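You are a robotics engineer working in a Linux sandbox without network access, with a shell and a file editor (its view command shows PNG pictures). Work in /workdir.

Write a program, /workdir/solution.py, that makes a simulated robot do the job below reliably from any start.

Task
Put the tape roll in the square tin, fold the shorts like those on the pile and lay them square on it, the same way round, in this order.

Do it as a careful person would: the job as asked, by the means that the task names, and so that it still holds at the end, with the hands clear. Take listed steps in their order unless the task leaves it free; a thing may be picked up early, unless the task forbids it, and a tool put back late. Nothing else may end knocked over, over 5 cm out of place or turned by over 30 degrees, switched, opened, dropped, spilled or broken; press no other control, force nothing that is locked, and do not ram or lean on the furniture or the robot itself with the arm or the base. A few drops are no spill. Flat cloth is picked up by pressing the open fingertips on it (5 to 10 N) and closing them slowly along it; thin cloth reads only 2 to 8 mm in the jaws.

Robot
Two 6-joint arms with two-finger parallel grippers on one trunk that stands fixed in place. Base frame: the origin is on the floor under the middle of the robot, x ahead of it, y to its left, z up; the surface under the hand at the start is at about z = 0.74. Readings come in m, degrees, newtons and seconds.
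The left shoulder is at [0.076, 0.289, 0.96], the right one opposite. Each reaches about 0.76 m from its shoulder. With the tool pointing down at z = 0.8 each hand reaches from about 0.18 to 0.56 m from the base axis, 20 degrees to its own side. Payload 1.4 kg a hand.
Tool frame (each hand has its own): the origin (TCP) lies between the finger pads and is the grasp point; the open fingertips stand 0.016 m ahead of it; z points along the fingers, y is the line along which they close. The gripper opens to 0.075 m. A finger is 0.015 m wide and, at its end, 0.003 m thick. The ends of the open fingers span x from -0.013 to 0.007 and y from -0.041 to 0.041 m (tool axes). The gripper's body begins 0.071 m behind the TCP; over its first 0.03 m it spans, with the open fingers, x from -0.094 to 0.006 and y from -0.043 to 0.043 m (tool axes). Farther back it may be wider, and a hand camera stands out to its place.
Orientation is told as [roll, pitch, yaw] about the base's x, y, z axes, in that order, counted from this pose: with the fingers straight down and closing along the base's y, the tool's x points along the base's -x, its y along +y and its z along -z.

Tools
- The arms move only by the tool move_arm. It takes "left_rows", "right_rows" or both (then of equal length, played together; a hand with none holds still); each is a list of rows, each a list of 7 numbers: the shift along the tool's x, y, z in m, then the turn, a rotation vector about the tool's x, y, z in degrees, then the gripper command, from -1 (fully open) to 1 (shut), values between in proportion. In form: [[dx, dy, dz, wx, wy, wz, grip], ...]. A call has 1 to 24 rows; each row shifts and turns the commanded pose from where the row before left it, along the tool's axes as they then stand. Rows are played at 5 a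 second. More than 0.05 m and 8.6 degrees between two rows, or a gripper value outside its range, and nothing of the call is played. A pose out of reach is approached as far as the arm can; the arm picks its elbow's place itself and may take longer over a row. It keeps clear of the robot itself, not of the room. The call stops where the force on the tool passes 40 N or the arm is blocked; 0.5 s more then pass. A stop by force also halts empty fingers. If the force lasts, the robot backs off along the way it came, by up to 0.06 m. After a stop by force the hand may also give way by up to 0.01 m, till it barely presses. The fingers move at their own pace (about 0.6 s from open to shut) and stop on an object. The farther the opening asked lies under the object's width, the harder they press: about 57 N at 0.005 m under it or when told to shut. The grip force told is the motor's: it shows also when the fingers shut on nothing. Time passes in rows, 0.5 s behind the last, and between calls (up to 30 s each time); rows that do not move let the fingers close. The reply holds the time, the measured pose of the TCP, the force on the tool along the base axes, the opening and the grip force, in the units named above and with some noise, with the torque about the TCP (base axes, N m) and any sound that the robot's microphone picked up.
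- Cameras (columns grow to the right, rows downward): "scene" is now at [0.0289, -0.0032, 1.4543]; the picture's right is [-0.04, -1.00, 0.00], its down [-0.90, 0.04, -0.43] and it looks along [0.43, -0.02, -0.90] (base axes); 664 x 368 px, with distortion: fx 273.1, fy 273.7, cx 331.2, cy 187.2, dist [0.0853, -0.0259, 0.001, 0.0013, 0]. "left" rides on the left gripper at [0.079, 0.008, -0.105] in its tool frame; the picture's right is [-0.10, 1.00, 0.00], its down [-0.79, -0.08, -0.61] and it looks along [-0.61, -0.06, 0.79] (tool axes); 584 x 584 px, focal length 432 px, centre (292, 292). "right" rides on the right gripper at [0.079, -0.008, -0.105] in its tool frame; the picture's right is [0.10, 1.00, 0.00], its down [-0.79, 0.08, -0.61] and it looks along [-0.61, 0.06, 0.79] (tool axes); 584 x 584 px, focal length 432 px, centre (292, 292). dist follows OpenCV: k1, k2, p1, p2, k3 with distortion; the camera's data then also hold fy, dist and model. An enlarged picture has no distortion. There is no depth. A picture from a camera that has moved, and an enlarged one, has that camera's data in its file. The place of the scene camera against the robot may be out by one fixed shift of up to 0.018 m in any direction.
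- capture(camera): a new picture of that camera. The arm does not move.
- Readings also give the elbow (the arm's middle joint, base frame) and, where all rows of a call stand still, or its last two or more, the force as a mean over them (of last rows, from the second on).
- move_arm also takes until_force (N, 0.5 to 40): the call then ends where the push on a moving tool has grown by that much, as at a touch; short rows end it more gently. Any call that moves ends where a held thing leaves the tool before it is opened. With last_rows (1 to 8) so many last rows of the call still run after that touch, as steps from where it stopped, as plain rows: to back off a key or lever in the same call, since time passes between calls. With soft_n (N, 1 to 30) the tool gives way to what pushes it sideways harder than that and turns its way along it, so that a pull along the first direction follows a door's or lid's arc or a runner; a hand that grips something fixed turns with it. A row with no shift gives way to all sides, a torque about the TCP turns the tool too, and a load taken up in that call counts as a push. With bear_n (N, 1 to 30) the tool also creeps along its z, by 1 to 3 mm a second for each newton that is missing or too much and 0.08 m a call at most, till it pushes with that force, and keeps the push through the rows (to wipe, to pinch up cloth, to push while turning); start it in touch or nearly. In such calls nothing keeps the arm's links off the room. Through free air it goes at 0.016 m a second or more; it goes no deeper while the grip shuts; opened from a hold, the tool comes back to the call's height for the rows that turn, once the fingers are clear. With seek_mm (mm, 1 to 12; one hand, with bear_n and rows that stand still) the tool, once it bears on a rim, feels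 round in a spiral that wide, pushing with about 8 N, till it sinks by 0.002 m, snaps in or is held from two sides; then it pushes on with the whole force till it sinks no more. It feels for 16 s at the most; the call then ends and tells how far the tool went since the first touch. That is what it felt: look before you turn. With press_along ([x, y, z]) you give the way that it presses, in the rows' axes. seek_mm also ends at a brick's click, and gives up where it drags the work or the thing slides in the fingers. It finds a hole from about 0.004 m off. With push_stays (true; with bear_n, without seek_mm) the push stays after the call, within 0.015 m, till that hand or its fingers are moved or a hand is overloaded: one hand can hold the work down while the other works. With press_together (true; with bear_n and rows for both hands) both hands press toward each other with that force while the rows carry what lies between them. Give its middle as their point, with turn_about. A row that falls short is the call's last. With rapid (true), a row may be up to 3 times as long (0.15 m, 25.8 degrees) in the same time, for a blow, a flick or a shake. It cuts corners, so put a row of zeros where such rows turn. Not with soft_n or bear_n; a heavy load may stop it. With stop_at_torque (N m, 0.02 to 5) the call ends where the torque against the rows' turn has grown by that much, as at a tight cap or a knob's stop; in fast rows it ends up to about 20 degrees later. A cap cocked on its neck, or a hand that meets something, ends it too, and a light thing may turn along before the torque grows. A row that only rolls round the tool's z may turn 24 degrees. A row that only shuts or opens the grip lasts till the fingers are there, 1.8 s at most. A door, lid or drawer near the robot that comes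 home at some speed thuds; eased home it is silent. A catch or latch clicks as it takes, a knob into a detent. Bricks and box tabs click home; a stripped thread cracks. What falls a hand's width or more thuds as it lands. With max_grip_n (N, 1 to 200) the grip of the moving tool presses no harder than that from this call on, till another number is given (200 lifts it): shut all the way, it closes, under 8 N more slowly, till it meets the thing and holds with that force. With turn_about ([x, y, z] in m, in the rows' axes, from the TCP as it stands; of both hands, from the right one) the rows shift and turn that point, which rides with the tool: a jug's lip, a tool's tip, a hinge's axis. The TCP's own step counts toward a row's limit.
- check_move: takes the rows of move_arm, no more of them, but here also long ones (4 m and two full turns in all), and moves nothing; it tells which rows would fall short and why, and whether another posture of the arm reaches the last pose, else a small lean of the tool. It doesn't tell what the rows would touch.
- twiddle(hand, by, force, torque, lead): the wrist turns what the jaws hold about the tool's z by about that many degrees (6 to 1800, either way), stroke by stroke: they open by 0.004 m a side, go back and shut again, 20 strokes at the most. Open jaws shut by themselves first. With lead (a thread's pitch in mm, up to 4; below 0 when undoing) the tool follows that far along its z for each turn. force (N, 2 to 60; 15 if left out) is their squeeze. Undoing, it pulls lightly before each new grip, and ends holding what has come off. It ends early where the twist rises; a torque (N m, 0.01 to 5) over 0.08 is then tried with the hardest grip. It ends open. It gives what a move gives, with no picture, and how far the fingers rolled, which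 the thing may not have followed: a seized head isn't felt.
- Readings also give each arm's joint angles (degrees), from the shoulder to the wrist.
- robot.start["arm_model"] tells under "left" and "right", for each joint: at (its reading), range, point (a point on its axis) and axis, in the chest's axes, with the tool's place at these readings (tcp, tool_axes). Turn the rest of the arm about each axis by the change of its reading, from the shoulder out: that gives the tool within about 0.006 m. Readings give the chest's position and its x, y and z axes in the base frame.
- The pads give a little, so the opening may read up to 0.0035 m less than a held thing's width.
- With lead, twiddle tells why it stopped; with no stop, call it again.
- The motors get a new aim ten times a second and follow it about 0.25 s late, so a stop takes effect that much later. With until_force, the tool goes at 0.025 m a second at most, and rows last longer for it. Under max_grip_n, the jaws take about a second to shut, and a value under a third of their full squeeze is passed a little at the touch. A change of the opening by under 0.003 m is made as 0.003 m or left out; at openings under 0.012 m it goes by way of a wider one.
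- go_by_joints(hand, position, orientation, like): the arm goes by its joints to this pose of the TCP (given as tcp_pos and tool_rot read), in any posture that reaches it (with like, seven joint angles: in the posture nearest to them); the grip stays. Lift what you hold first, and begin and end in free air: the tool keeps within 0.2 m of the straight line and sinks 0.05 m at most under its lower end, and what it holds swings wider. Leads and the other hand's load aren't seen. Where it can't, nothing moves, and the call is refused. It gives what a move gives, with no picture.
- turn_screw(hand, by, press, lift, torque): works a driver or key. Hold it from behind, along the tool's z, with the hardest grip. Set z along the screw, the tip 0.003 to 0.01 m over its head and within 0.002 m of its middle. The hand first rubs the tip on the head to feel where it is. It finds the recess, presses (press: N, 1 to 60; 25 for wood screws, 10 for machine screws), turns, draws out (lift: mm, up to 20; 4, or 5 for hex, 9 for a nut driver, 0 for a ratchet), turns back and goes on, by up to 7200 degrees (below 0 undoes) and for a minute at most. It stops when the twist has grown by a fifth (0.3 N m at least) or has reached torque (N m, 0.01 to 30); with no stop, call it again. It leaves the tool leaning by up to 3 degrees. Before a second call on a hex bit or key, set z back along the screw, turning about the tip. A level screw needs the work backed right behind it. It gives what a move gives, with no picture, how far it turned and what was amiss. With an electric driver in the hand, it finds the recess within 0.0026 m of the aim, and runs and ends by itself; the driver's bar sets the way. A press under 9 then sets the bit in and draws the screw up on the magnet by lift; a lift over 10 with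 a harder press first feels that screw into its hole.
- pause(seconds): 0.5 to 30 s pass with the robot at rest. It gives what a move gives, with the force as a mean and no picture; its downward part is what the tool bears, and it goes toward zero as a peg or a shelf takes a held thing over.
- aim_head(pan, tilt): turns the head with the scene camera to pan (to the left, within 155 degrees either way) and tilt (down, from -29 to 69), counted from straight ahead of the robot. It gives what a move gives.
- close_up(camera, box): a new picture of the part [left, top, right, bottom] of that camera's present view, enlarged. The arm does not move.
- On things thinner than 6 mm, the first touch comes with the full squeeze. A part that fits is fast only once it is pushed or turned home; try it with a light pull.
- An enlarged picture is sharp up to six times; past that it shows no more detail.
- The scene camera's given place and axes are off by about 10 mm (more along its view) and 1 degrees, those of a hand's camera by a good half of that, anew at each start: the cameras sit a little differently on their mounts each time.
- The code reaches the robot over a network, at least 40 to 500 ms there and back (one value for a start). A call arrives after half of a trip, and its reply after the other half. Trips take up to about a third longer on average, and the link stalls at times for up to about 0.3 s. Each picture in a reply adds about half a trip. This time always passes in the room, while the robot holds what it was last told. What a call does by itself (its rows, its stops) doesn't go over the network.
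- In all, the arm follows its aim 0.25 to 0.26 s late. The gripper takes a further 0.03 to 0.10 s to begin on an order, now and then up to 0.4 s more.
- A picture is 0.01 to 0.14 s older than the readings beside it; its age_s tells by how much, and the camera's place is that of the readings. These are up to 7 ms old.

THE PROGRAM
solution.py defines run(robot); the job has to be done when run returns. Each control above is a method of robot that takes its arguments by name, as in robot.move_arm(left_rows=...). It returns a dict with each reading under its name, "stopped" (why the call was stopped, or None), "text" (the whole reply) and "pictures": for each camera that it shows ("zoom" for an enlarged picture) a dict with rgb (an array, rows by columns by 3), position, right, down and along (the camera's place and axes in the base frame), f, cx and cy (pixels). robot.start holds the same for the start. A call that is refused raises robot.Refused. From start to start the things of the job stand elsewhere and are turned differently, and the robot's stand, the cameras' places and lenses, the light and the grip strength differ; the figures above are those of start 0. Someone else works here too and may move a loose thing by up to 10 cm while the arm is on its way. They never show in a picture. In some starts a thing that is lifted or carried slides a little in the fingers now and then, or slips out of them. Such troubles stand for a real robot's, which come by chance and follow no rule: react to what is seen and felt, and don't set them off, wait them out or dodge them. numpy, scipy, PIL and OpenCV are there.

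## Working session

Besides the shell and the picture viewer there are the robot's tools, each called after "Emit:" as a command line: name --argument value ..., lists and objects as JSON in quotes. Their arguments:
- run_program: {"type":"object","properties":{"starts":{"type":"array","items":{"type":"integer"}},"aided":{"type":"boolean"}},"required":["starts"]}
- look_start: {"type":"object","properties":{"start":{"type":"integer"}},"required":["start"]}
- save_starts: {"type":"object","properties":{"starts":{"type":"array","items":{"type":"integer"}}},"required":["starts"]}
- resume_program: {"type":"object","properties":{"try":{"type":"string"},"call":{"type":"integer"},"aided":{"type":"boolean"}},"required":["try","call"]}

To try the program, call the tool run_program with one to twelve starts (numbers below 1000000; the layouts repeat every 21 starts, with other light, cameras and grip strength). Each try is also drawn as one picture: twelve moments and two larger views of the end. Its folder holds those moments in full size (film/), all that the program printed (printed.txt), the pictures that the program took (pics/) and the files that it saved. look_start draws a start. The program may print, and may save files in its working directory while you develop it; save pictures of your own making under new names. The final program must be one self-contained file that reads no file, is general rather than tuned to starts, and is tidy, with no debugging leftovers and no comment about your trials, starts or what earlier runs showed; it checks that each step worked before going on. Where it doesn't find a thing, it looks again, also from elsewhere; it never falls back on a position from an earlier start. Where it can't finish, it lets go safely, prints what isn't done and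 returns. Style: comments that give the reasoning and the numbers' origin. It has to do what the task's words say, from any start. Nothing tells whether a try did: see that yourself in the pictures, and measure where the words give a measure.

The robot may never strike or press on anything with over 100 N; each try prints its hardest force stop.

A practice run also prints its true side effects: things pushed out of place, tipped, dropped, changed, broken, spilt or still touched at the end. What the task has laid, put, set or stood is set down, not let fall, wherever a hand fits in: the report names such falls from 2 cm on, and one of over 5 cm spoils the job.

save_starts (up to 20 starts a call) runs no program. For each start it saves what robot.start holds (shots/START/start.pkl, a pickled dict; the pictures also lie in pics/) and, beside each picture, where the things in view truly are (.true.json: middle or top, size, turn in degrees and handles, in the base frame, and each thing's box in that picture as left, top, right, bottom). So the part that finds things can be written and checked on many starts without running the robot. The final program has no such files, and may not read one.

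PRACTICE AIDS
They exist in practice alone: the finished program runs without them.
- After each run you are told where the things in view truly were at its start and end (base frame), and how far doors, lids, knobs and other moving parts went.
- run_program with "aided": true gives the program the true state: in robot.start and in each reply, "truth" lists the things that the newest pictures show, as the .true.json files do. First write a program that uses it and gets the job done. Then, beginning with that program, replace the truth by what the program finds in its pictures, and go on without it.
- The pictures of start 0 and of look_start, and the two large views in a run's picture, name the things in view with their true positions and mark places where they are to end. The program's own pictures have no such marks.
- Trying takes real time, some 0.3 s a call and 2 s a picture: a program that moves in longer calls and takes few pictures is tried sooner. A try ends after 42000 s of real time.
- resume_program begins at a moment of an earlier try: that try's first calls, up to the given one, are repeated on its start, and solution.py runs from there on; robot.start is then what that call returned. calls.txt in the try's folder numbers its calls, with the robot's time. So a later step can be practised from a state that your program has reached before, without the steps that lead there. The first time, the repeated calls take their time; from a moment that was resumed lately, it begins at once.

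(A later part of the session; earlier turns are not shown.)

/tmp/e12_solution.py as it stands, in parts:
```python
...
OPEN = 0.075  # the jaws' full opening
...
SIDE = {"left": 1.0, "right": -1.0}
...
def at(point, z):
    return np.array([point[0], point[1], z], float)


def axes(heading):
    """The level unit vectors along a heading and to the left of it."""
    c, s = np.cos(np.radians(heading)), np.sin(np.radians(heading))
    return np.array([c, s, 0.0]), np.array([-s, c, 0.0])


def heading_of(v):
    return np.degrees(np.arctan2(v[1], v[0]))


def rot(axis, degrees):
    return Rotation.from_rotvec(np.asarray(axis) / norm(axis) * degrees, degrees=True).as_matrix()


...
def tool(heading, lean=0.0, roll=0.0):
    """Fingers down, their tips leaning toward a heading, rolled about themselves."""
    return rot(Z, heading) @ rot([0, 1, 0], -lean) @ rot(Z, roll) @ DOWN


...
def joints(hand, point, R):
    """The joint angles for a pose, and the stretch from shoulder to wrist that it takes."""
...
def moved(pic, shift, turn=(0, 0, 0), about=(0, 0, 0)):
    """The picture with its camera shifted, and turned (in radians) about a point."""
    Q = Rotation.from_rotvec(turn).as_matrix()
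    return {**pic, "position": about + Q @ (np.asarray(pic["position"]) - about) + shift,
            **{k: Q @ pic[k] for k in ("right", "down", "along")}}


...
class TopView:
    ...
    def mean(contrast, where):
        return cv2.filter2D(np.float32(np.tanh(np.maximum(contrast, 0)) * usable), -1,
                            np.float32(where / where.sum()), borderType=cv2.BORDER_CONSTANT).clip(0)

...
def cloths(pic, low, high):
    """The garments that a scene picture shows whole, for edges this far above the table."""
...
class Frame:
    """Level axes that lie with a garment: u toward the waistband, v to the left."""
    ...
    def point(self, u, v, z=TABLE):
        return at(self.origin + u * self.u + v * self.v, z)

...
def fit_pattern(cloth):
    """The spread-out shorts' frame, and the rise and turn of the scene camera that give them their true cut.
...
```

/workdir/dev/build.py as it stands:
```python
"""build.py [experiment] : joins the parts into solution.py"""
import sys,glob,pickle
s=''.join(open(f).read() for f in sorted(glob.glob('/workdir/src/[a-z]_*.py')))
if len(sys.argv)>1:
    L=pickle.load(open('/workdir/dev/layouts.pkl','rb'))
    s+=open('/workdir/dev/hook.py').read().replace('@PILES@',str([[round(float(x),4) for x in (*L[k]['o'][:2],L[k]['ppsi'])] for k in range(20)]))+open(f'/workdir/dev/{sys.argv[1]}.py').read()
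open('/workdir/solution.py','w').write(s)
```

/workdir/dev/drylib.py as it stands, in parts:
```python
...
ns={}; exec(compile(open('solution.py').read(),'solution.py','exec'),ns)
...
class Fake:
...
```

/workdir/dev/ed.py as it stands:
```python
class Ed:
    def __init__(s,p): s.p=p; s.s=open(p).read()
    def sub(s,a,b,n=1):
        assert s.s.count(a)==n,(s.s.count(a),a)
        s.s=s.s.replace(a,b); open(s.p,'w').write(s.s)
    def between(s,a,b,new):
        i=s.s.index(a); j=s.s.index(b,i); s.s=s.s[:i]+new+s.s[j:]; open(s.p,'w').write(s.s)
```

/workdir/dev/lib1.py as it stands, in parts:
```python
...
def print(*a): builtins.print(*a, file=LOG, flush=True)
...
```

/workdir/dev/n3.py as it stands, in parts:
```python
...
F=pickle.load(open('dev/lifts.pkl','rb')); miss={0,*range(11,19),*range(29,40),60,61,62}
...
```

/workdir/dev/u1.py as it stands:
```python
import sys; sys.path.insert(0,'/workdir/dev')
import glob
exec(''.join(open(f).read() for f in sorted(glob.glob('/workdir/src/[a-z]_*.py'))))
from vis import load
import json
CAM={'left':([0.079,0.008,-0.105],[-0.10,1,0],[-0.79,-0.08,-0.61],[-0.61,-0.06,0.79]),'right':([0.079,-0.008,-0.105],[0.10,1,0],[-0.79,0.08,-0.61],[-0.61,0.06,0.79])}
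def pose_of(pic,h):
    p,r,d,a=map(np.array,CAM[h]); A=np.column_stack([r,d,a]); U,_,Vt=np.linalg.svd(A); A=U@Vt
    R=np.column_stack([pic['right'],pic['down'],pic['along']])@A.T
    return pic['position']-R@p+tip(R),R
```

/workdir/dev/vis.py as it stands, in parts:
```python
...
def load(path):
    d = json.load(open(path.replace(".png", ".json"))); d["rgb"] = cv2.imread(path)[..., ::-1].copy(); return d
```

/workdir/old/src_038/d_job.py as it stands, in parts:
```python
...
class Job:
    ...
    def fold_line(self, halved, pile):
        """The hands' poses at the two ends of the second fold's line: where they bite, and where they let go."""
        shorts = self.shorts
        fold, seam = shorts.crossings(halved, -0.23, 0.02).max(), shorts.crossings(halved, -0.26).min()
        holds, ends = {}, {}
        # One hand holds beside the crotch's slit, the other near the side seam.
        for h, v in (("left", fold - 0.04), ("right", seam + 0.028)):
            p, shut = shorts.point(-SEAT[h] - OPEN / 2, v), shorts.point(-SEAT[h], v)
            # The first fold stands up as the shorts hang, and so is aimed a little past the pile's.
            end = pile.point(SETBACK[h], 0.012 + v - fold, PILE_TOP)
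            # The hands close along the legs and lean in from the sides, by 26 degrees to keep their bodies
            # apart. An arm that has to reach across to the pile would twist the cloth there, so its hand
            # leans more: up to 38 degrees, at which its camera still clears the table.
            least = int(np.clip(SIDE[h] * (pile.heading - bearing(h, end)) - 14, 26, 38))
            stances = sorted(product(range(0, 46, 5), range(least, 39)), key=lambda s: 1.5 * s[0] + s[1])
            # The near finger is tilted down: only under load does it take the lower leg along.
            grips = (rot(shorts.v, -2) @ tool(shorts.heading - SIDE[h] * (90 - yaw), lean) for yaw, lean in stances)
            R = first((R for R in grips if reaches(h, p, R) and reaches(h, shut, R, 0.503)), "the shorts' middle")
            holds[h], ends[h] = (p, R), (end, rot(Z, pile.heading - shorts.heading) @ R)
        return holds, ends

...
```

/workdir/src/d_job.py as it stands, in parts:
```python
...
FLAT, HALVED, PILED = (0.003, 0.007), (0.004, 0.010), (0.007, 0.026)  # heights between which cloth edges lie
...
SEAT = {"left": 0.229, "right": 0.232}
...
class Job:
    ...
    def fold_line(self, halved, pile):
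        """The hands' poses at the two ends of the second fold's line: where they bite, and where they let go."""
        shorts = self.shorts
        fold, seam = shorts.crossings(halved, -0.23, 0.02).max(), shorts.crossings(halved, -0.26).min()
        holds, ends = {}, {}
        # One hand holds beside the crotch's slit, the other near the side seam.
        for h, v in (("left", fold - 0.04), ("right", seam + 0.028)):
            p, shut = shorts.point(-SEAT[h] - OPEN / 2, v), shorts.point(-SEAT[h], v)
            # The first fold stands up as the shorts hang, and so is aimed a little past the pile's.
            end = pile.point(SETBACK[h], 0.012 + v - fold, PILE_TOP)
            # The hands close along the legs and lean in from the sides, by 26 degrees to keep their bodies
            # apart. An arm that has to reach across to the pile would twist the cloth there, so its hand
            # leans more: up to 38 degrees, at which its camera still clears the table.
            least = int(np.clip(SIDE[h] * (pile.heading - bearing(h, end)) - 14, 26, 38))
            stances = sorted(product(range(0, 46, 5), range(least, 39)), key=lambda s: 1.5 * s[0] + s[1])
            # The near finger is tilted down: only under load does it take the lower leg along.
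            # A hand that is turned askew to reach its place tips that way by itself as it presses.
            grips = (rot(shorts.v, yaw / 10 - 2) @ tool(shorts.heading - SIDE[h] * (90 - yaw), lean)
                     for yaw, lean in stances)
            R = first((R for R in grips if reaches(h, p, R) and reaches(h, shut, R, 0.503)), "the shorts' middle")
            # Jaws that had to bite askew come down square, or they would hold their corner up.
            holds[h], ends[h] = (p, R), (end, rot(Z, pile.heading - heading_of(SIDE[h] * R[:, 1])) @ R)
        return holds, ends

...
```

```bash
cd /workdir && python - <<'E'
exec(open('dev/ed.py').read())
e=Ed('src/d_job.py')
e.sub('''            # A hand that is turned askew to reach its place tips that way by itself as it presses.
            grips = (rot(shorts.v, yaw / 10 - 2) @ tool(shorts.heading - SIDE[h] * (90 - yaw), lean)
                     for yaw, lean in stances)
''','''            grips = (rot(shorts.v, -2) @ tool(shorts.heading - SIDE[h] * (90 - yaw), lean) for yaw, lean in stances)
''')
E
python dev/build.py; cat > dev/rm.py <<'E'
exec(open('/workdir/dev/u1.py').read())
def true(k):
    t=[t for t in json.load(open(f'shots/{k}/pics/000_scene.true.json'))['things'] if t['name']=='blue work shorts'][0]; C=np.array(t['own_corners'])
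    hem=at((C[0]+C[1])/2,0); hd=heading_of((C[2]+C[3])/2-hem); return Frame(None,hem+0.47*axes(hd)[0],hd)
if __name__=='__main__' and len(sys.argv)==1:
  h='right'
  for k in (7,8,19,12):
    shorts=true(k); p, shut = shorts.point(-SEAT[h] - OPEN / 2, -0.253), shorts.point(-SEAT[h], -0.253); print('L',k)
    for lean in (26,32,38,42):
        print('  lean',lean,[(yaw,*[round(1000*joints(h,x,rot(shorts.v, -2) @ tool(shorts.heading - SIDE[h] * (90 - yaw), lean))[1]) for x in (p,shut)]) for yaw in (0,10,20,30,40,50,60)])
  E=[]
  for d in sorted(glob.glob('runs/03[478]_*')):
    k=int(d.split('start')[1])%21
    if k==20: continue
    sc=sorted(glob.glob(d+'/pics/*scene.png')); S=fit_pattern(max(cloths(moved(load(sc[1]),0),*FLAT),key=lambda c:c.area))[0]
    E.append(1000*(S.point(-0.25,-0.253)-true(k).point(-0.25,-0.253))[:2])
    if k in (7,8): print(d,k,E[-1].round())
  print(np.mean(E,0),np.std(E,0),np.max(E,0))
E
python dev/rm.py
```

```text
L 7
  lean 26 [(0, 535, 570), (10, 525, 559), (20, 517, 551), (30, 510, 543), (40, 505, 538), (50, 501, 535), (60, 500, 533)]
  lean 32 [(0, 524, 559), (10, 509, 544), (20, 497, 532), (30, 487, 521), (40, 480, 514), (50, 476, 509), (60, 474, 507)]
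  lean 38 [(0, 513, 549), (10, 494, 530), (20, 478, 513), (30, 466, 500), (40, 457, 491), (50, 451, 485), (60, 449, 482)]
  lean 42 [(0, 507, 543), (10, 485, 521), (20, 467, 502), (30, 452, 487), (40, 442, 476), (50, 435, 469), (60, 433, 466)]
L 8
  lean 26 [(0, 524, 559), (10, 513, 548), (20, 504, 539), (30, 497, 532), (40, 492, 526), (50, 488, 522), (60, 486, 520)]
  lean 32 [(0, 513, 549), (10, 499, 534), (20, 486, 521), (30, 475, 510), (40, 467, 502), (50, 462, 497), (60, 460, 494)]
  lean 38 [(0, 504, 540), (10, 485, 521), (20, 468, 504), (30, 454, 490), (40, 444, 479), (50, 438, 472), (60, 435, 469)]
  lean 42 [(0, 498, 535), (10, 476, 512), (20, 457, 493), (30, 441, 477), (40, 430, 465), (50, 423, 457), (60, 419, 453)]
L 19
  lean 26 [(0, 515, 549), (10, 506, 539), (20, 498, 531), (30, 492, 524), (40, 487, 520), (50, 485, 517), (60, 485, 516)]
  lean 32 [(0, 502, 536), (10, 488, 522), (20, 477, 510), (30, 468, 501), (40, 462, 495), (50, 459, 491), (60, 459, 490)]
  lean 38 [(0, 489, 524), (10, 472, 506), (20, 457, 491), (30, 446, 479), (40, 438, 471), (50, 434, 466), (60, 434, 465)]
  lean 42 [(0, 481, 517), (10, 461, 496), (20, 444, 479), (30, 432, 465), (40, 423, 456), (50, 418, 450), (60, 418, 449)]
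L 12
  lean 26 [(0, 494, 529), (10, 484, 519), (20, 475, 509), (30, 467, 502), (40, 462, 496), (50, 458, 492), (60, 457, 490)]
  lean 32 [(0, 484, 520), (10, 469, 505), (20, 456, 491), (30, 446, 481), (40, 438, 472), (50, 433, 467), (60, 431, 464)]
  lean 38 [(0, 475, 511), (10, 455, 491), (20, 438, 474), (30, 425, 460), (40, 415, 450), (50, 408, 443), (60, 405, 439)]
  lean 42 [(0, 469, 506), (10, 446, 483), (20, 427, 463), (30, 412, 447), (40, 400, 435), (50, 393, 427), (60, 390, 423)]
runs/034_start196 7 [-5. -3.]
runs/034_start239 8 [-4.  3.]
runs/037_start259 7 [ -1. -20.]
runs/037_start260 8 [ 5. -3.]
runs/038_start280 7 [13. -7.]
runs/038_start281 8 [12.  3.]
[ 0.85908348 -1.7602042 ] [7.86882446 8.81198214] [14.39329516 20.51329434]
```

```bash
cd /workdir && cat dev/dry9.py | head -30; cat > dev/dry10.py <<'E'
exec(open('/workdir/dev/drylib.py').read())
import io,contextlib
for k in map(int,sys.argv[1:]):
    out=[]
    for a in range(0,360,45):
        SH=0.022*ns['axes'](a)[0]; ns['find_tape']=ft; F=Fake(k); pic=F.r['pictures']['scene']; pic['position']=np.array(pic['position'])+SH
        b=io.StringIO()
        with contextlib.redirect_stdout(b): ns['run'](F)
        if b.getvalue() or F.bad: out.append((a,b.getvalue().split('Reason')[-1].strip(),len(F.bad)))
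    print(k,out,flush=True)
E
nproc; (time python dev/dry10.py 7) 2>&1 | tail -5
```

```text
"""swing summary for each layout"""
exec(open('dev/drylib.py').read())
sd=J.swing_down; tu=J.take_up
def take(s): s.T=tu(s); return s.T
J.take_up=take
def swing(s,sw):
    ma=F.move_arm; pile,ends=s.T; R=ends['left'][1]; t=R.T@pile.v
    def m(**k):
        if k.get('rapid'): print('rows',len(k['left_rows']),end=' ')
        return ma(**k)
    print('far %.3f'%((sw[-1]['left'][0]+SH-ends['left'][0])@pile.u),'stroke %.3f'%((sw[-1]['left'][0]-sw[2]['left'][0])@pile.u),'twist',[round(np.degrees(np.arcsin(w['left'][1]@t@pile.u))) for w in sw],end=' ')
    F.move_arm=m; sd(s,sw); F.move_arm=ma
J.swing_down=swing
for k in sys.argv[2:] or range(20):
    print(k,end=' '); SH=np.array(eval(sys.argv[1])); ns['find_tape']=ft; F=Fake(int(k)); ns['run'](F); print({str(b[:2]):b[2:] for b in F.bad} or '',{k:v for k,v in F.gaps.items() if v[0]<0.045} or '')
2
7 [(0, ": the shorts' middle is out of reach", 0), (45, ": the shorts' middle is out of reach", 0), (90, ": the shorts' middle is out of reach", 0)]

real	0m27.394s
user	0m26.612s
sys	0m2.065s
```

```bash
cd /workdir && cat src/d_job.py
```

```text
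# ------------------------------------------------------------------- the job

VIEWS = [(0, 60), (0, 52), (-15, 62), (15, 62), (-30, 55)]  # the head's pan and tilt; the first shows the whole table
FLAT, HALVED, PILED = (0.003, 0.007), (0.004, 0.010), (0.007, 0.026)  # heights between which cloth edges lie
WAIST = 0.195  # the breadth of the folded waistband
PILE_TOP = TABLE + 0.032  # two pairs, each 0.016 thick
# From the waist edge to the fingertips; the cloth in the jaws makes up the pile's depth of 0.278.
# The slight slant turns the legs outward, since they draw in while they hang.
SEAT = {"left": 0.229, "right": 0.232}
SETBACK = {"left": 0.015, "right": 0.005}  # from the pile's near edge to where the fingertips let go
# A hand's camera and the corners of its body, from its fingertips and in the tool's axes.
HAND_CORNERS = np.array([(0.082, 0, -0.121)] + [(x, y, -0.087) for x in (-0.091, 0.009) for y in (-0.043, 0.043)])
EMPTY = 0.001  # the most that shut jaws read with nothing in them
ONE_PLY, TWO_PLIES = 0.0015, 0.0028  # the least that the jaws read on a ridge of this cloth, and on two

# The hands' way, a row for each point: (ahead of where they land, up from the pile). The hanging shorts are
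# a pendulum of 0.8 s, or four rows: one stroke back and one forward swing them out ahead, and brought down
# just then, they land stretched out. The way ends high enough for the soft arms to sag and overshoot by 0.04.
SWING = [(-0.03, 0.32), (-0.125, 0.3), (-0.22, 0.32), (-0.09, 0.28), (0, 0.32), (0, 0.18), (0, 0.067)]
STROKE = -min(SWING)[0]
NEAREST = 0.33  # closer to the robot than this, the left wrist would meet the right arm


def overhang(point, R):
    """How far a hand would reach back over the robot's plate, which blinds its camera and stops its body."""
    return max(0, PLATE + 0.012 - point[0] - (HAND_CORNERS @ R[0]).min())


def clearance(point, tin):
    """How far a point lies outside the tin's rim; below 0 inside."""
    middle, heading = tin
    return np.max(abs(np.array(axes(heading)) @ (point - middle))) - 0.055


class Job:
    def __init__(self, robot):
        self.robot, self.arms = robot, Arms(robot)
        self.views, self.head = list(VIEWS), None
        self.mount = {h: np.zeros(3) for h in SIDE}
        self.scene_error = 0.0, np.zeros(3)  # the scene camera's true rise, and its turn in its own axes
        self.misread = {}  # the shift and turn from each hand's reading to its true pose, at its last sighting
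        self.rest = {}  # where each hand could put down what it holds
        self.shorts = None  # their frame as they lay flat; the right leg stays there through the first fold

    def retried(self, step, times=3):
        """Runs a step that begins with a fresh look; after a failure it looks from another angle."""
        for _ in range(times - 1):
            try:
                return step()
            except Failed:
                self.withdraw()
                self.views.append(self.views.pop(0))
        return step()

    def withdraw(self):
        """Puts down whatever the hands still hold, and clears the table."""
        aim = self.arms.aim
        holding = {h: pose for h, pose in self.rest.items() if aim[h][2] == 0 and self.arms.width(h) > ONE_PLY}
        if holding:
            self.arms.go({h: (at(p, max(p[2], aim[h][0][2])), R, 0) for h, (p, R) in holding.items()}, cloth=True)
            self.arms.go({h: (p, R, 0) for h, (p, R) in holding.items()}, step=0.015, cloth=True)
        self.arms.grip(SIDE, 0.06, max_grip_n=200)
        for hand in SIDE:
            self.arms.shift([hand], max(0, TABLE + 0.1 - aim[hand][0][2]) * Z, step=0.03)
        self.arms.park()

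    # ---- looking

    def scene_picture(self):
        pic = self.robot.capture(camera="scene")["pictures"]["scene"]
        rise, turn = self.scene_error
        return moved(pic, rise * Z, turn @ camera_axes(pic), pic["position"])

    def search(self, what, finder, by_hand=False):
        """Clears the view and turns the head till finder makes something of its picture.

        The right hand can also look along the strip of table that the plate hides from the head.
        """
        self.arms.park()
        for _ in VIEWS:
            if self.head != self.views[0]:
                self.head = self.views[0]
                self.robot.aim_head(pan=self.head[0], tilt=self.head[1])
            found = finder(self.scene_picture())
            if found is not None:
                return found
            self.views.append(self.views.pop(0))
        for y, heading in ((-0.42, 80), (-0.12, -70)) if by_hand else ():
            self.approach({"right": (np.array([0.25, y, 0.92]), tool(heading), OPEN)}, -0.02 * Z)
            found = finder(self.hand_picture("right"))
            if found is not None:
                return found
        raise Failed(f"can't see {what}")

    def garments(self, levels):
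        """The shorts, with their edges at these heights, and the pile."""
        def finder(pic):
            low, high = cloths(pic, *levels), cloths(pic, *PILED)
            if len(low) < 2 or len(high) < 2:
                return None
            return max(low, key=lambda c: c.area), min(high, key=lambda c: c.area)

        return self.search("the shorts and the pile lying apart", finder)

    def hand_picture(self, hand):
        pic = self.robot.capture(camera=hand)["pictures"][hand]
        point, R = self.arms.pose(hand)
        pic = moved(pic, R @ self.mount[hand])
        return {**pic, "free": free_view(pic, point, R, self.arms.width(hand))}

    def approach(self, goals, way):
        """Comes to the waypoints along the same last stretch each time, so that friction and play repeat."""
        starts = {h: (p - way, R, opening) for h, (p, R, opening) in goals.items()}
        if not self.arms.travel(starts) and not all(self.arms.travel({h: starts[h]}) for h in starts):
            raise Failed("an arm is blocked")
        self.arms.go(goals, step=0.02)

    def sight(self, poses, offsets, way, garments, opening=OPEN):
        """The commands that bring the hands truly to these poses, found by looking from this far off them."""
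        views = {h: p + offsets[h] for h, (p, _) in poses.items()}
        shifts, turns = {h: np.zeros(3) for h in poses}, {h: np.eye(3) for h in poses}
        for attempt in range(6):
            for h in views:
                views[h][0] += overhang(views[h], poses[h][1])
            self.approach({h: (p + shifts[h], turns[h] @ poses[h][1], opening) for h, p in views.items()}, way)
            for h in list(views):
                pic, read = self.hand_picture(h), self.arms.pose(h)
                true = locate(pic, *read, garments)
                if true is None:
                    views[h] = views[h] - 0.03 * pic["along"]  # stand back for a wider view
                    continue
                point, R, _ = self.arms.aim[h]
                shifts[h], turns[h] = point - true[0], R @ true[1].T
                self.misread[h] = true[0] - read[0], Rotation.from_matrix(true[1] @ read[1].T).as_rotvec()
                if norm(views[h] - true[0]) < 0.014 + 0.003 * attempt:  # so small a step leaves only a few mm
                    del views[h]
            if not views:
                return {h: (p + shifts[h], turns[h] @ R) for h, (p, R) in poses.items()}
        raise Failed("the hand cameras don't show the cloth where the scene camera saw it")

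    def resight(self, hand, pile):
        """The true place of a hand that holds the shorts over the pile, whose near edge shows behind them."""
        pic, (point, R), (shift, turn) = self.hand_picture(hand), self.arms.pose(hand), self.misread[hand]
        pic, point, R = moved(pic, shift, turn, point), point + shift, Rotation.from_rotvec(turn).as_matrix() @ R
        pic["free"] &= (on_table(pic) - point) @ pile.u < 0.05
        true = locate(pic, point, R, [pile.cloth], likely=(0.015, 0.012, 0.004, 0.02, 0.02, 0.03))
        return point if true is None else true[0]

    def check_cameras(self):
        """Measures how the scene camera sits, and the hands' cameras with the fingers over the legs' plain cloth."""
        shorts, rise, turn = fit_pattern(self.garments(FLAT)[0])
        self.scene_error = self.scene_error[0] + rise, self.scene_error[1] + camera_axes(shorts.cloth.view.pic) @ turn
        hands = list(SIDE)
        for u in (-0.33, -0.38, -0.3):
            points = {h: shorts.point(u, 0.2 * SIDE[h], TABLE + 0.04) for h in hands}
            self.approach({h: (p, leaned(h, [p], tool(bearing(h, p))), OPEN) for h, p in points.items()}, -0.04 * Z)
            for hand in points:
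                error = mount_error(self.hand_picture(hand), *self.arms.pose(hand))
                if error is not None:
                    self.mount[hand] = error
                    hands.remove(hand)
            if not hands:
                return

    # ---- the tape

    def stow_tape(self):
        """Picks and places the roll till the scene camera shows it in the tin."""
        def finder(pic):
            tape, tin = find_tape(pic), find_tin(pic, 0.42, high=(0.9, 0.4))
            return None if tape is None or tin is None else (tape, tin, cloths(pic, *FLAT))

        for _ in range(8):
            tape, tin, garments = self.search("the tape roll and the tin", finder, by_hand=True)
            if clearance(tape, tin) < -0.02:  # its radius, less the camera's error
                return
            if self.pick_tape(tape, tin, garments):
                self.place_tape(tin)
            self.withdraw()
        raise Failed("the tape roll won't go into the tin")

    def centre_over(self, finder, within):
        """Steers the right hand over what finder sees in its camera; False if it sees nothing."""
        for _ in range(6):
            point = self.arms.pose("right")[0]
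            pic = self.hand_picture("right")
            place = finder(pic, low=point - 0.18, high=point + 0.18)
            error = -0.03 * pic["along"] if place is None else at(place - point, 0)  # stand back for a wider view
            if point[2] > TABLE + 0.09 and place is None or not self.arms.shift(["right"], error, step=0.02):
                break
            if norm(error) < within:
                return True
        return False

    def lower_to(self, z):
        """Lowers the right hand slowly and tells whether it got down, or stands on the roll or the rim."""
        self.arms.shift(["right"], (z - self.arms.pose("right")[0][2]) * Z, step=0.008)
        return self.arms.pose("right")[0][2] < z + 0.014

    def holds_tape(self):
        return self.arms.width("right") > 0.015  # jaws that have missed the roll shut all the way

    def pick_tape(self, tape, tin, garments):
        """Takes the roll by its outside, and tells whether the jaws hold it."""
        # One lean that reaches both roll and tin keeps the roll level all the way.
        low = at(tape, TABLE)
        as_far = at(base("right") + norm((tin[0] - base("right"))[:2]) * axes(bearing("right", tape))[0], TABLE)

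        def room(R):
            """Fingers clear of tin and cloth and level with each other; the hand leans in only to clear the plate."""
            fingers = tape + np.outer([-0.04, 0.04], R[:, 1])
            gaps = [clearance(f, tin) - 0.015 for f in fingers] + [g.distance(fingers).min() for g in garments]
            return min(0.03, *gaps) - OPEN * abs(R[2, 1]) - 3 * max(overhang(tape, R), overhang(tin[0], R))

        grips = [(lean, leaned("right", [low, as_far], tool(bearing("right", tape) + roll, -lean)))
                 for lean in (0, 10, 20, 28) for roll in sorted(range(-75, 91, 15), key=abs)]
        R = max(grips, key=lambda grip: room(grip[1]) - 0.001 * grip[0])[1]
        self.approach({"right": (at(tape, TABLE + 0.055), R, OPEN)}, -0.04 * Z)
        # The open fingers clear the roll by 0.012 a side; half of that is allowed.
        if not (self.centre_over(find_tape, 0.006) and self.lower_to(TABLE + 0.002)):
            return False
        self.arms.grip(["right"], 0, max_grip_n=30)  # firm, yet gentle on the card core
        self.rest = {"right": self.arms.aim["right"][:2]}
        return self.holds_tape()

    def place_tape(self, tin):
        """Brings the roll to rest in the tin, unless it slips out or the tin isn't there."""
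        def tin_middle(pic, **region):
            found = find_tin(pic, 0.13, **region)  # the roll and the fingers hide half of the rim
            return found and found[0]

        start, R, _ = self.arms.aim["right"]
        over = at(tin[0], TABLE + 0.05)  # just clear of the rim, so that a slip is no great fall
        # The fingers have the most room to open along a diagonal of the tin.
        swing = bearing("right", over) - bearing("right", start)
        diagonal = swing + (tin[1] - heading_of(R[:, 1]) - swing) % 90 - 45
        turns = [a for a in (diagonal, swing, 0) if a == swing or reaches("right", at(over, TABLE), rot(Z, a) @ R)]
        Q = min((rot(Z, a) @ R for a in turns), key=lambda Q: overhang(over, Q))
        self.arms.go({"right": (at(start, over[2]), R, 0)}, step=0.015)
        if not self.holds_tape():
            return
        over[2] += over[2] - self.arms.pose("right")[0][2]  # the arm sags
        self.arms.go({"right": (at(start, over[2]), R, 0)})
        if not self.holds_tape() or not self.arms.go({"right": (over, Q, 0)}, step=0.025):
            return
        if self.centre_over(tin_middle, 0.012) and self.holds_tape() and self.lower_to(TABLE + 0.005):
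            self.rest = {}

    # ---- the shorts

    def hover(self, poses, way, opening):
        self.approach({h: (p + 0.04 * Z, R, opening) for h, (p, R) in poses.items()}, way)

    def pinch(self, poses, opening, forces, slide=0.0):
        """Presses the open fingertips on the cloth, shuts them slowly, and gives the poses that the hands came to.

        The hands shift by `slide` as the jaws shut.
        """
        heights = 0.03, 0.02, 0.013  # ever slower toward the touch
        self.arms.play({h: [(p + z * Z, R, opening) for z in heights] for h, (p, R) in poses.items()}, cloth=True)
        self.rest.update({h: (p + slide + 0.03 * Z, R) for h, (p, R) in poses.items()})
        widths = [*np.linspace(opening, 0.013, 15), 0.006, 0]
        # At long reach, drag and the joints' friction can add up to a stop by force; the bite then goes on lighter.
        for share in (1, 0.7):
            stages = [(share * press, widths[0]) for press in (0, 0.1, 0.25, 0.5, 0.75, 1, 1)]
            stages += [(share, w) for w in widths]
            if self.arms.play({h: [(*pressing(h, p + (widths[0] - w) / opening * slide, R, press * forces[h]), w)
                                   for press, w in stages] for h, (p, R) in poses.items()}, cloth=True):
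                break
            poses = {h: (at(self.arms.pose(h)[0], p[2]), R) for h, (p, R) in poses.items()}
            widths = [w for w in widths if all(w <= self.arms.aim[h][2] for h in poses)]
< truncated lines 275-292 >
... # spread out, they cover about three and a half times as much
            raise Failed("the shorts don't lie spread out")
        self.shorts = shorts = fit_pattern(flat)[0]
        garments = with_hems(flat, shorts), pile
        u = shorts.coordinates(garments[0].outline)[0].min() + 0.07
        half = np.ptp(shorts.crossings(garments[0], u)) / 2 - 0.012
        start, end = shorts.point(u, half), shorts.point(u - 0.007, 0.010 - half)  # the free cloth trails a little
        # The jaws straddle the edge, tilted so that the finger on the cloth touches first.
        grips = (rot(shorts.u, -3) @ tool(shorts.heading, lean) for lean in range(0, 45, 3))
        R = first((R for R in grips if reaches("left", start - 0.02 * Z, R)), "the left hem")
        Q = leaned("left", [end - 0.06 * shorts.v], R)
        end -= 0.1 * (Q - R)[:, 2] @ shorts.u * shorts.u  # ten degrees of added lean land the leg 0.017 farther ahead
        way, offset = -0.04 * (shorts.v + Z), {"left": 0.04 * Z - 0.028 * shorts.u}
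        end, Q = self.sight({"left": (end, Q)}, offset, way, garments)["left"]  # later the held cloth hides it
        start, R = self.sight({"left": (start, R)}, offset, way, garments)["left"]
        for attempt in range(4):
            hold = {"left": (start - 0.005 * attempt * shorts.v, R)}
            self.hover(hold, way, 0.05)
            bite = self.pinch(hold, 0.05, {"left": 10 + 2 * attempt})["left"]
            if self.arms.width("left") > ONE_PLY:
                break
            self.unpinch({"left": start}, 0.05)
        else:
            raise Failed("the fingers don't get hold of the left leg")

        # A bite that lies farther in than planned has to end as much farther in on the other side.
        deeper = (start - bite[0]) @ shorts.v * shorts.v
        start, end = start - deeper, end + deeper
        # A low stroke rolls the fold along instead of lifting the other leg.
        stroke = [(start + t * (end - start) + 0.03 * np.sin(np.pi * t) * shorts.u +
                   (0.03 + 0.035 * min(1, 5 * t, 5 - 5 * t)) * Z, slerp(R, Q, t * t), 0) for t in np.linspace(0, 1, 19)]
        stroke.append((end + 0.01 * Z, Q, 0))
        if not self.arms.play({"left": stroke}, cloth=True) or self.arms.width("left") < EMPTY:
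            raise Failed("the left leg slipped out of the fingers")
        # The edge stands up in the jaws; the inner finger wipes it down on its way out.
        sweep = [(0, 0.01), (0.015, 0.01), (0.03, 0.01), (0.045, 0.01), (0.055, 0.013), (0.055, 0.05), (0.05, 0.09)]
        self.arms.play({"left": [(end - s * shorts.v + z * Z, Q, 0.03) for s, z in sweep]}, cloth=True)
        if shorts.coordinates(self.garments(HALVED)[0].outline)[1].max() > 0.04:
            raise Failed("the left half of the shorts didn't come over")

    def fold_line(self, halved, pile):
        """The hands' poses at the two ends of the second fold's line: where they bite, and where they let go."""
        shorts = self.shorts
        fold, seam = shorts.crossings(halved, -0.23, 0.02).max(), shorts.crossings(halved, -0.26).min()
        holds, ends = {}, {}
        # One hand holds beside the crotch's slit, the other near the side seam.
        for h, v in (("left", fold - 0.04), ("right", seam + 0.028)):
            p, shut = shorts.point(-SEAT[h] - OPEN / 2, v), shorts.point(-SEAT[h], v)
            # The first fold stands up as the shorts hang, and so is aimed a little past the pile's.
            end = pile.point(SETBACK[h], 0.012 + v - fold, PILE_TOP)
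            # The hands close along the legs and lean in from the sides, by 26 degrees to keep their bodies
            # apart. An arm that has to reach across to the pile would twist the cloth there, so its hand
            # leans more: up to 38 degrees, at which its camera still clears the table.
            least = int(np.clip(SIDE[h] * (pile.heading - bearing(h, end)) - 14, 26, 38))
            stances = sorted(product(range(0, 46, 5), range(least, 39)), key=lambda s: 1.5 * s[0] + s[1])
            # The near finger is tilted down: only under load does it take the lower leg along.
            grips = (rot(shorts.v, -2) @ tool(shorts.heading - SIDE[h] * (90 - yaw), lean) for yaw, lean in stances)
            R = first((R for R in grips if reaches(h, p, R) and reaches(h, shut, R, 0.503)), "the shorts' middle")
            # Jaws that had to bite askew come down square, or they would hold their corner up.
            holds[h], ends[h] = (p, R), (end, rot(Z, pile.heading - heading_of(SIDE[h] * R[:, 1])) @ R)
        return holds, ends

    def take_up(self):
        """Takes hold of the second fold's line. Gives the pile, and the hands' true poses at the end of the lay."""
        shorts = self.shorts
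        halved, pile = self.garments(HALVED)
        garments = with_hems(halved, shorts), pile
        pile = pile_frame(pile)
        holds, ends = self.fold_line(garments[0], pile)

        # The empty hands sight the pile first: later the shorts hang in front of their cameras.
        offsets = {h: 0.012 * pile.u + 0.045 * SIDE[h] * pile.v + 0.05 * Z for h in SIDE}
        self.sight({h: (p, pitched(h, p + 0.02 * pile.u, R, pile.v, 55)) for h, (p, R) in ends.items()},
                   offsets, -0.04 * (pile.u + Z), garments, 0)
        at_pile = dict(self.misread)
        self.arms.shift(SIDE, 0.06 * Z)
        offsets = {h: 0.04 * SIDE[h] * shorts.v - 0.085 * shorts.u + 0.06 * Z for h in SIDE}  # to see the hems too
        way = 0.03 * shorts.v - 0.04 * Z
        holds = self.sight(holds, offsets, way, garments)
        self.misread = at_pile

        self.hover(holds, way, OPEN)
        bites = self.pinch_both_legs(holds)
        return pile, {h: (p + (bites[h] - holds[h][0]) @ shorts.v * pile.v, R) for h, (p, R) in ends.items()}

    def pinch_both_legs(self, holds):
        """Bites and lifts a little till both hands have both plies, and gives the points where they took them."""
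        u, v = self.shorts.u, self.shorts.v
        # To take the lower leg along needs a harder press than one ply, most of all at the open side.
        forces = {"left": 22, "right": 26}
        # The upper ply slides under a moving finger. The far finger stays put, to keep the waist flush.
        slide = OPEN / 2 * u
        thin = list(SIDE)
        # A bite that fails leaves a ridge and draws the edge in, so the next ones lie beside it and farther in.
        for beyond, inward in ((0, 0), (0.003, 0.008), (-0.002, 0.014), (0.009, 0.012)):
            bites = {h: (holds[h][0] + beyond * u - inward * SIDE[h] * v, holds[h][1]) for h in thin}
            for h, (_, Q) in self.pinch(bites, OPEN, forces, slide).items():
                # The drag of a loaded near finger tips the hand by about 7 degrees; a next bite makes up for less.
                p, R = holds[h]
                holds[h] = p, rot(v, R @ turn_between(R, Q) @ v - 7) @ R
            low = dict(self.arms.aim)
            self.arms.shift(SIDE, 0.06 * Z, step=0.025, cloth=True)
            # On the left the crotch seam carries the lower leg along; on the right only the jaws do.
            missed = fringe(self.hand_picture("right"), self.arms.pose("right")[0]) > 95  # 0.03 at the fingertips
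            thin = [h for h in SIDE if self.arms.width(h) < TWO_PLIES or h == "right" and missed]
            if not thin:
                return {h: low[h][0] for h in SIDE}
            self.arms.go(low, step=0.02, cloth=True)
            self.unpinch({h: holds[h][0] + beyond * u for h in thin}, OPEN)
        raise Failed("the fingers don't get hold of both legs")

    def lay_on_pile(self):
        """Lifts the shorts by the fold line, lands them across the pile's far edge and draws them back smooth."""
        pile, ends = self.retried(self.take_up)
        # From each hand's true place to its command, which also draws the fold line taut.
        offsets = {h: 0.008 * SIDE[h] * pile.v - self.misread[h][0] for h in SIDE}

        def poses(ahead, height, aside=0.0):
            """The fingers point forward, along the cloth, as far as the grippers' bodies clear the pile."""
            points = {h: p + ahead * pile.u + aside * pile.v + height * Z + offsets[h] for h, (p, _) in ends.items()}
            pitch = np.interp(height, [0.02, 0.12], [55, 70])
            return {h: (p, pitched(h, p, ends[h][1], pile.v, pitch), 0) for h, p in points.items()}

        def swing(far):
            """The swing that lands this far out, if the arms reach it.

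            Landing a little to the right and drawing left pulls out the legs' corners.
            """
            scale = min(1, (pile.origin[0] + far - NEAREST) / STROKE)
            with suppress(Failed):
                return [poses(far + scale * ahead, up, -0.22 * far) for ahead, up in SWING]

        # A drag of 0.12 smooths the cloth, and one of over 0.155 would take the pile along. At full stretch
        # the left hand twists the cloth, so the last of the reach is used only for a short drag or a short stroke.
        reach = first(filter(swing, np.arange(0.155, 0, -0.005)), "the pile")
        far = min(reach, max(np.clip(reach - 0.015, 0.05, 0.12), NEAREST + STROKE - pile.origin[0]))
        short = min(0.05, far - 0.015)  # where the drag halts for a look, so a bad landing can be done again
        for _ in range(4):
            self.swing_down(swing(far))
            for h in SIDE:  # the arms sag
                offsets[h][2] = (self.arms.aim[h][0] - self.arms.pose(h)[0] - self.misread[h][0])[2]
            self.arms.go(poses(far - 0.015, 0.038, -0.22 * far), step=0.015, cloth=True)
            self.arms.go(poses(max(far - 0.035, short), 0.036), step=0.015, cloth=True)
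            self.arms.go(poses(short, 0.026), step=0.015, cloth=True)
            waist = self.waist_offset(pile)
            if waist is not None:
                break

        # Sliding cloth follows the hands sideways as a whole, so the waist's offset is shared with the fold.
        # A waist that lies to the right is still over the pile, and needs less of that.
        to_go = np.mean([(p - self.arms.pose(h)[0] - self.misread[h][0]) @ pile.v for h, (p, _) in ends.items()])
        trim = 0.0 if waist is None else np.clip(-0.6 * (waist + to_go), -0.014, 0.006)
        # The soft arms trail their commands; the last stretches make up for that, but keep the fold line taut.
        for (ahead, height), onward in pairwise([(short, 0.026), (0.4 * short, 0.022), (0, 0.018)]):
            lag = {h: p + ahead * pile.u + trim * pile.v + height * Z - self.resight(h, pile)
                   for h, (p, _) in ends.items()}
            apart = min(0, (lag["left"] - lag["right"]) @ pile.v / 2)
            for h in SIDE:
                offsets[h] += lag[h] - SIDE[h] * apart * pile.v
            self.arms.go(poses(*onward), step=0.01, cloth=True)
        # The jaws open only a little, so as not to dig into the pile, and back off along the fingers.
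        self.arms.grip(SIDE, 0.025)
        self.arms.play({h: [(p + s * (Z - R[:, 2]), R, opening) for s in (0.01, 0.024, 0.04, 0.07)]
                        for h, (p, R, opening) in self.arms.aim.items()}, cloth=True)
        if waist is None:
            raise Failed("the shorts won't land stretched out")
        self.check_stack(pile)

    def swing_down(self, swing):
        """Lifts the shorts clear of the table, carries them to the start of the swing and lands them."""
        carry, down = {}, {}
        for h in SIDE:
            # A row that turned by 25 degrees would be cut in two and go at half the speed, so the hand
            # keeps one attitude where it can, and else keeps near to that at the top of the swing.
            points, attitudes, _ = map(list, zip(*(waypoints[h] for waypoints in swing)))
            kept = attitudes[-2]
            attitudes[:-2] = [kept if reaches(h, p, kept) else Q for p, Q in zip(points, attitudes[:-2])]
            for i, j in chain(pairwise(range(len(swing))[-3::-1]), pairwise((-3, -2, -1))):
                turn = norm(turn_between(attitudes[i], attitudes[j]))
                attitudes[j] = slerp(attitudes[i], attitudes[j], 21 / max(21, turn))
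            start, *down[h] = [(p, R, 0) for p, R in zip(points, attitudes)]
            (p, R, _), (q, Q, _) = self.arms.aim[h], start
            # Up first, to clear the tin and the pile; then across, slowing down so that the shorts hang still.
            carry[h] = [(at(p + (q - p) * t ** 2.5, p[2] + (q[2] - p[2]) * min(1, 1.6 * t)),
                         slerp(R, Q, min(1, 1.4 * t)), 0) for t in np.sin(np.linspace(0, np.pi / 2, 19)[1:])]
        if not self.arms.play(carry, cloth=True):
            raise Failed("an arm is blocked")
        if min(self.arms.width(h) for h in SIDE) < EMPTY:
            raise Failed("the shorts slipped out of the fingers")
        self.robot.pause(seconds=0.5)
        self.rest = {h: waypoint[:2] for h, waypoint in swing[-1].items()}
        self.arms.play(down, cloth=True, rapid=True)

    def waist_offset(self, pile):
        """How far to the left of the pile's waistband that of the shorts lies, or None if they landed in a heap.

        Stretched out and 0.05 short of their place, they show beyond the pile's waist edge.
        """
        pic = self.scene_picture()
        along, across = pile.coordinates(pile.cloth.outline)
        beyond = along[abs(across + WAIST / 2) < 0.04].max() + 0.003
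        line = np.arange(-0.17, 0.17, CELL)
        pixels = project(pic, [pile.point(beyond, v - WAIST / 2, PILE_TOP) for v in line])
        cloth = line[map_coordinates(blue(pic["rgb"]), pixels.T[::-1], order=0) > 0]
        return cloth.mean() if len(cloth) * CELL > 0.8 * WAIST else None

    def check_stack(self, pile):
        """All the cloth in view has to lie in one stack, within 0.025 of the pile's edges."""
        stacks = self.search("the pile", lambda pic: cloths(pic, PILED[0], 0.055) or None)
        # The drag may have taken the pile along; 0.05 is as far as a thing may be out of place.
        slid = np.clip(-min(pile.coordinates(s.outline)[0].min() for s in stacks), 0, 0.05)
        over = max(np.percentile(pile.cloth.distance(s.outline + slid * pile.u), 95) for s in stacks)
        if over > 0.025:
            raise Failed(f"the shorts stand out past the pile by {100 * over:.0f} cm")


def run(robot):
    job = Job(robot)
    steps = {"put the tape roll in the tin": job.stow_tape,
             "fold one leg of the shorts over the other": lambda: job.retried(job.fold_in_half, 4),
             "fold the shorts across and lay them square on the pile": job.lay_on_pile}
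    try:
        job.retried(job.check_cameras)
        for name in list(steps):
            steps[name]()
            del steps[name]
    except (Failed, robot.Refused) as reason:
        with suppress(robot.Refused):
            job.withdraw()
        print(f"Not done: {'; '.join(steps)}. Reason: {reason}")
```

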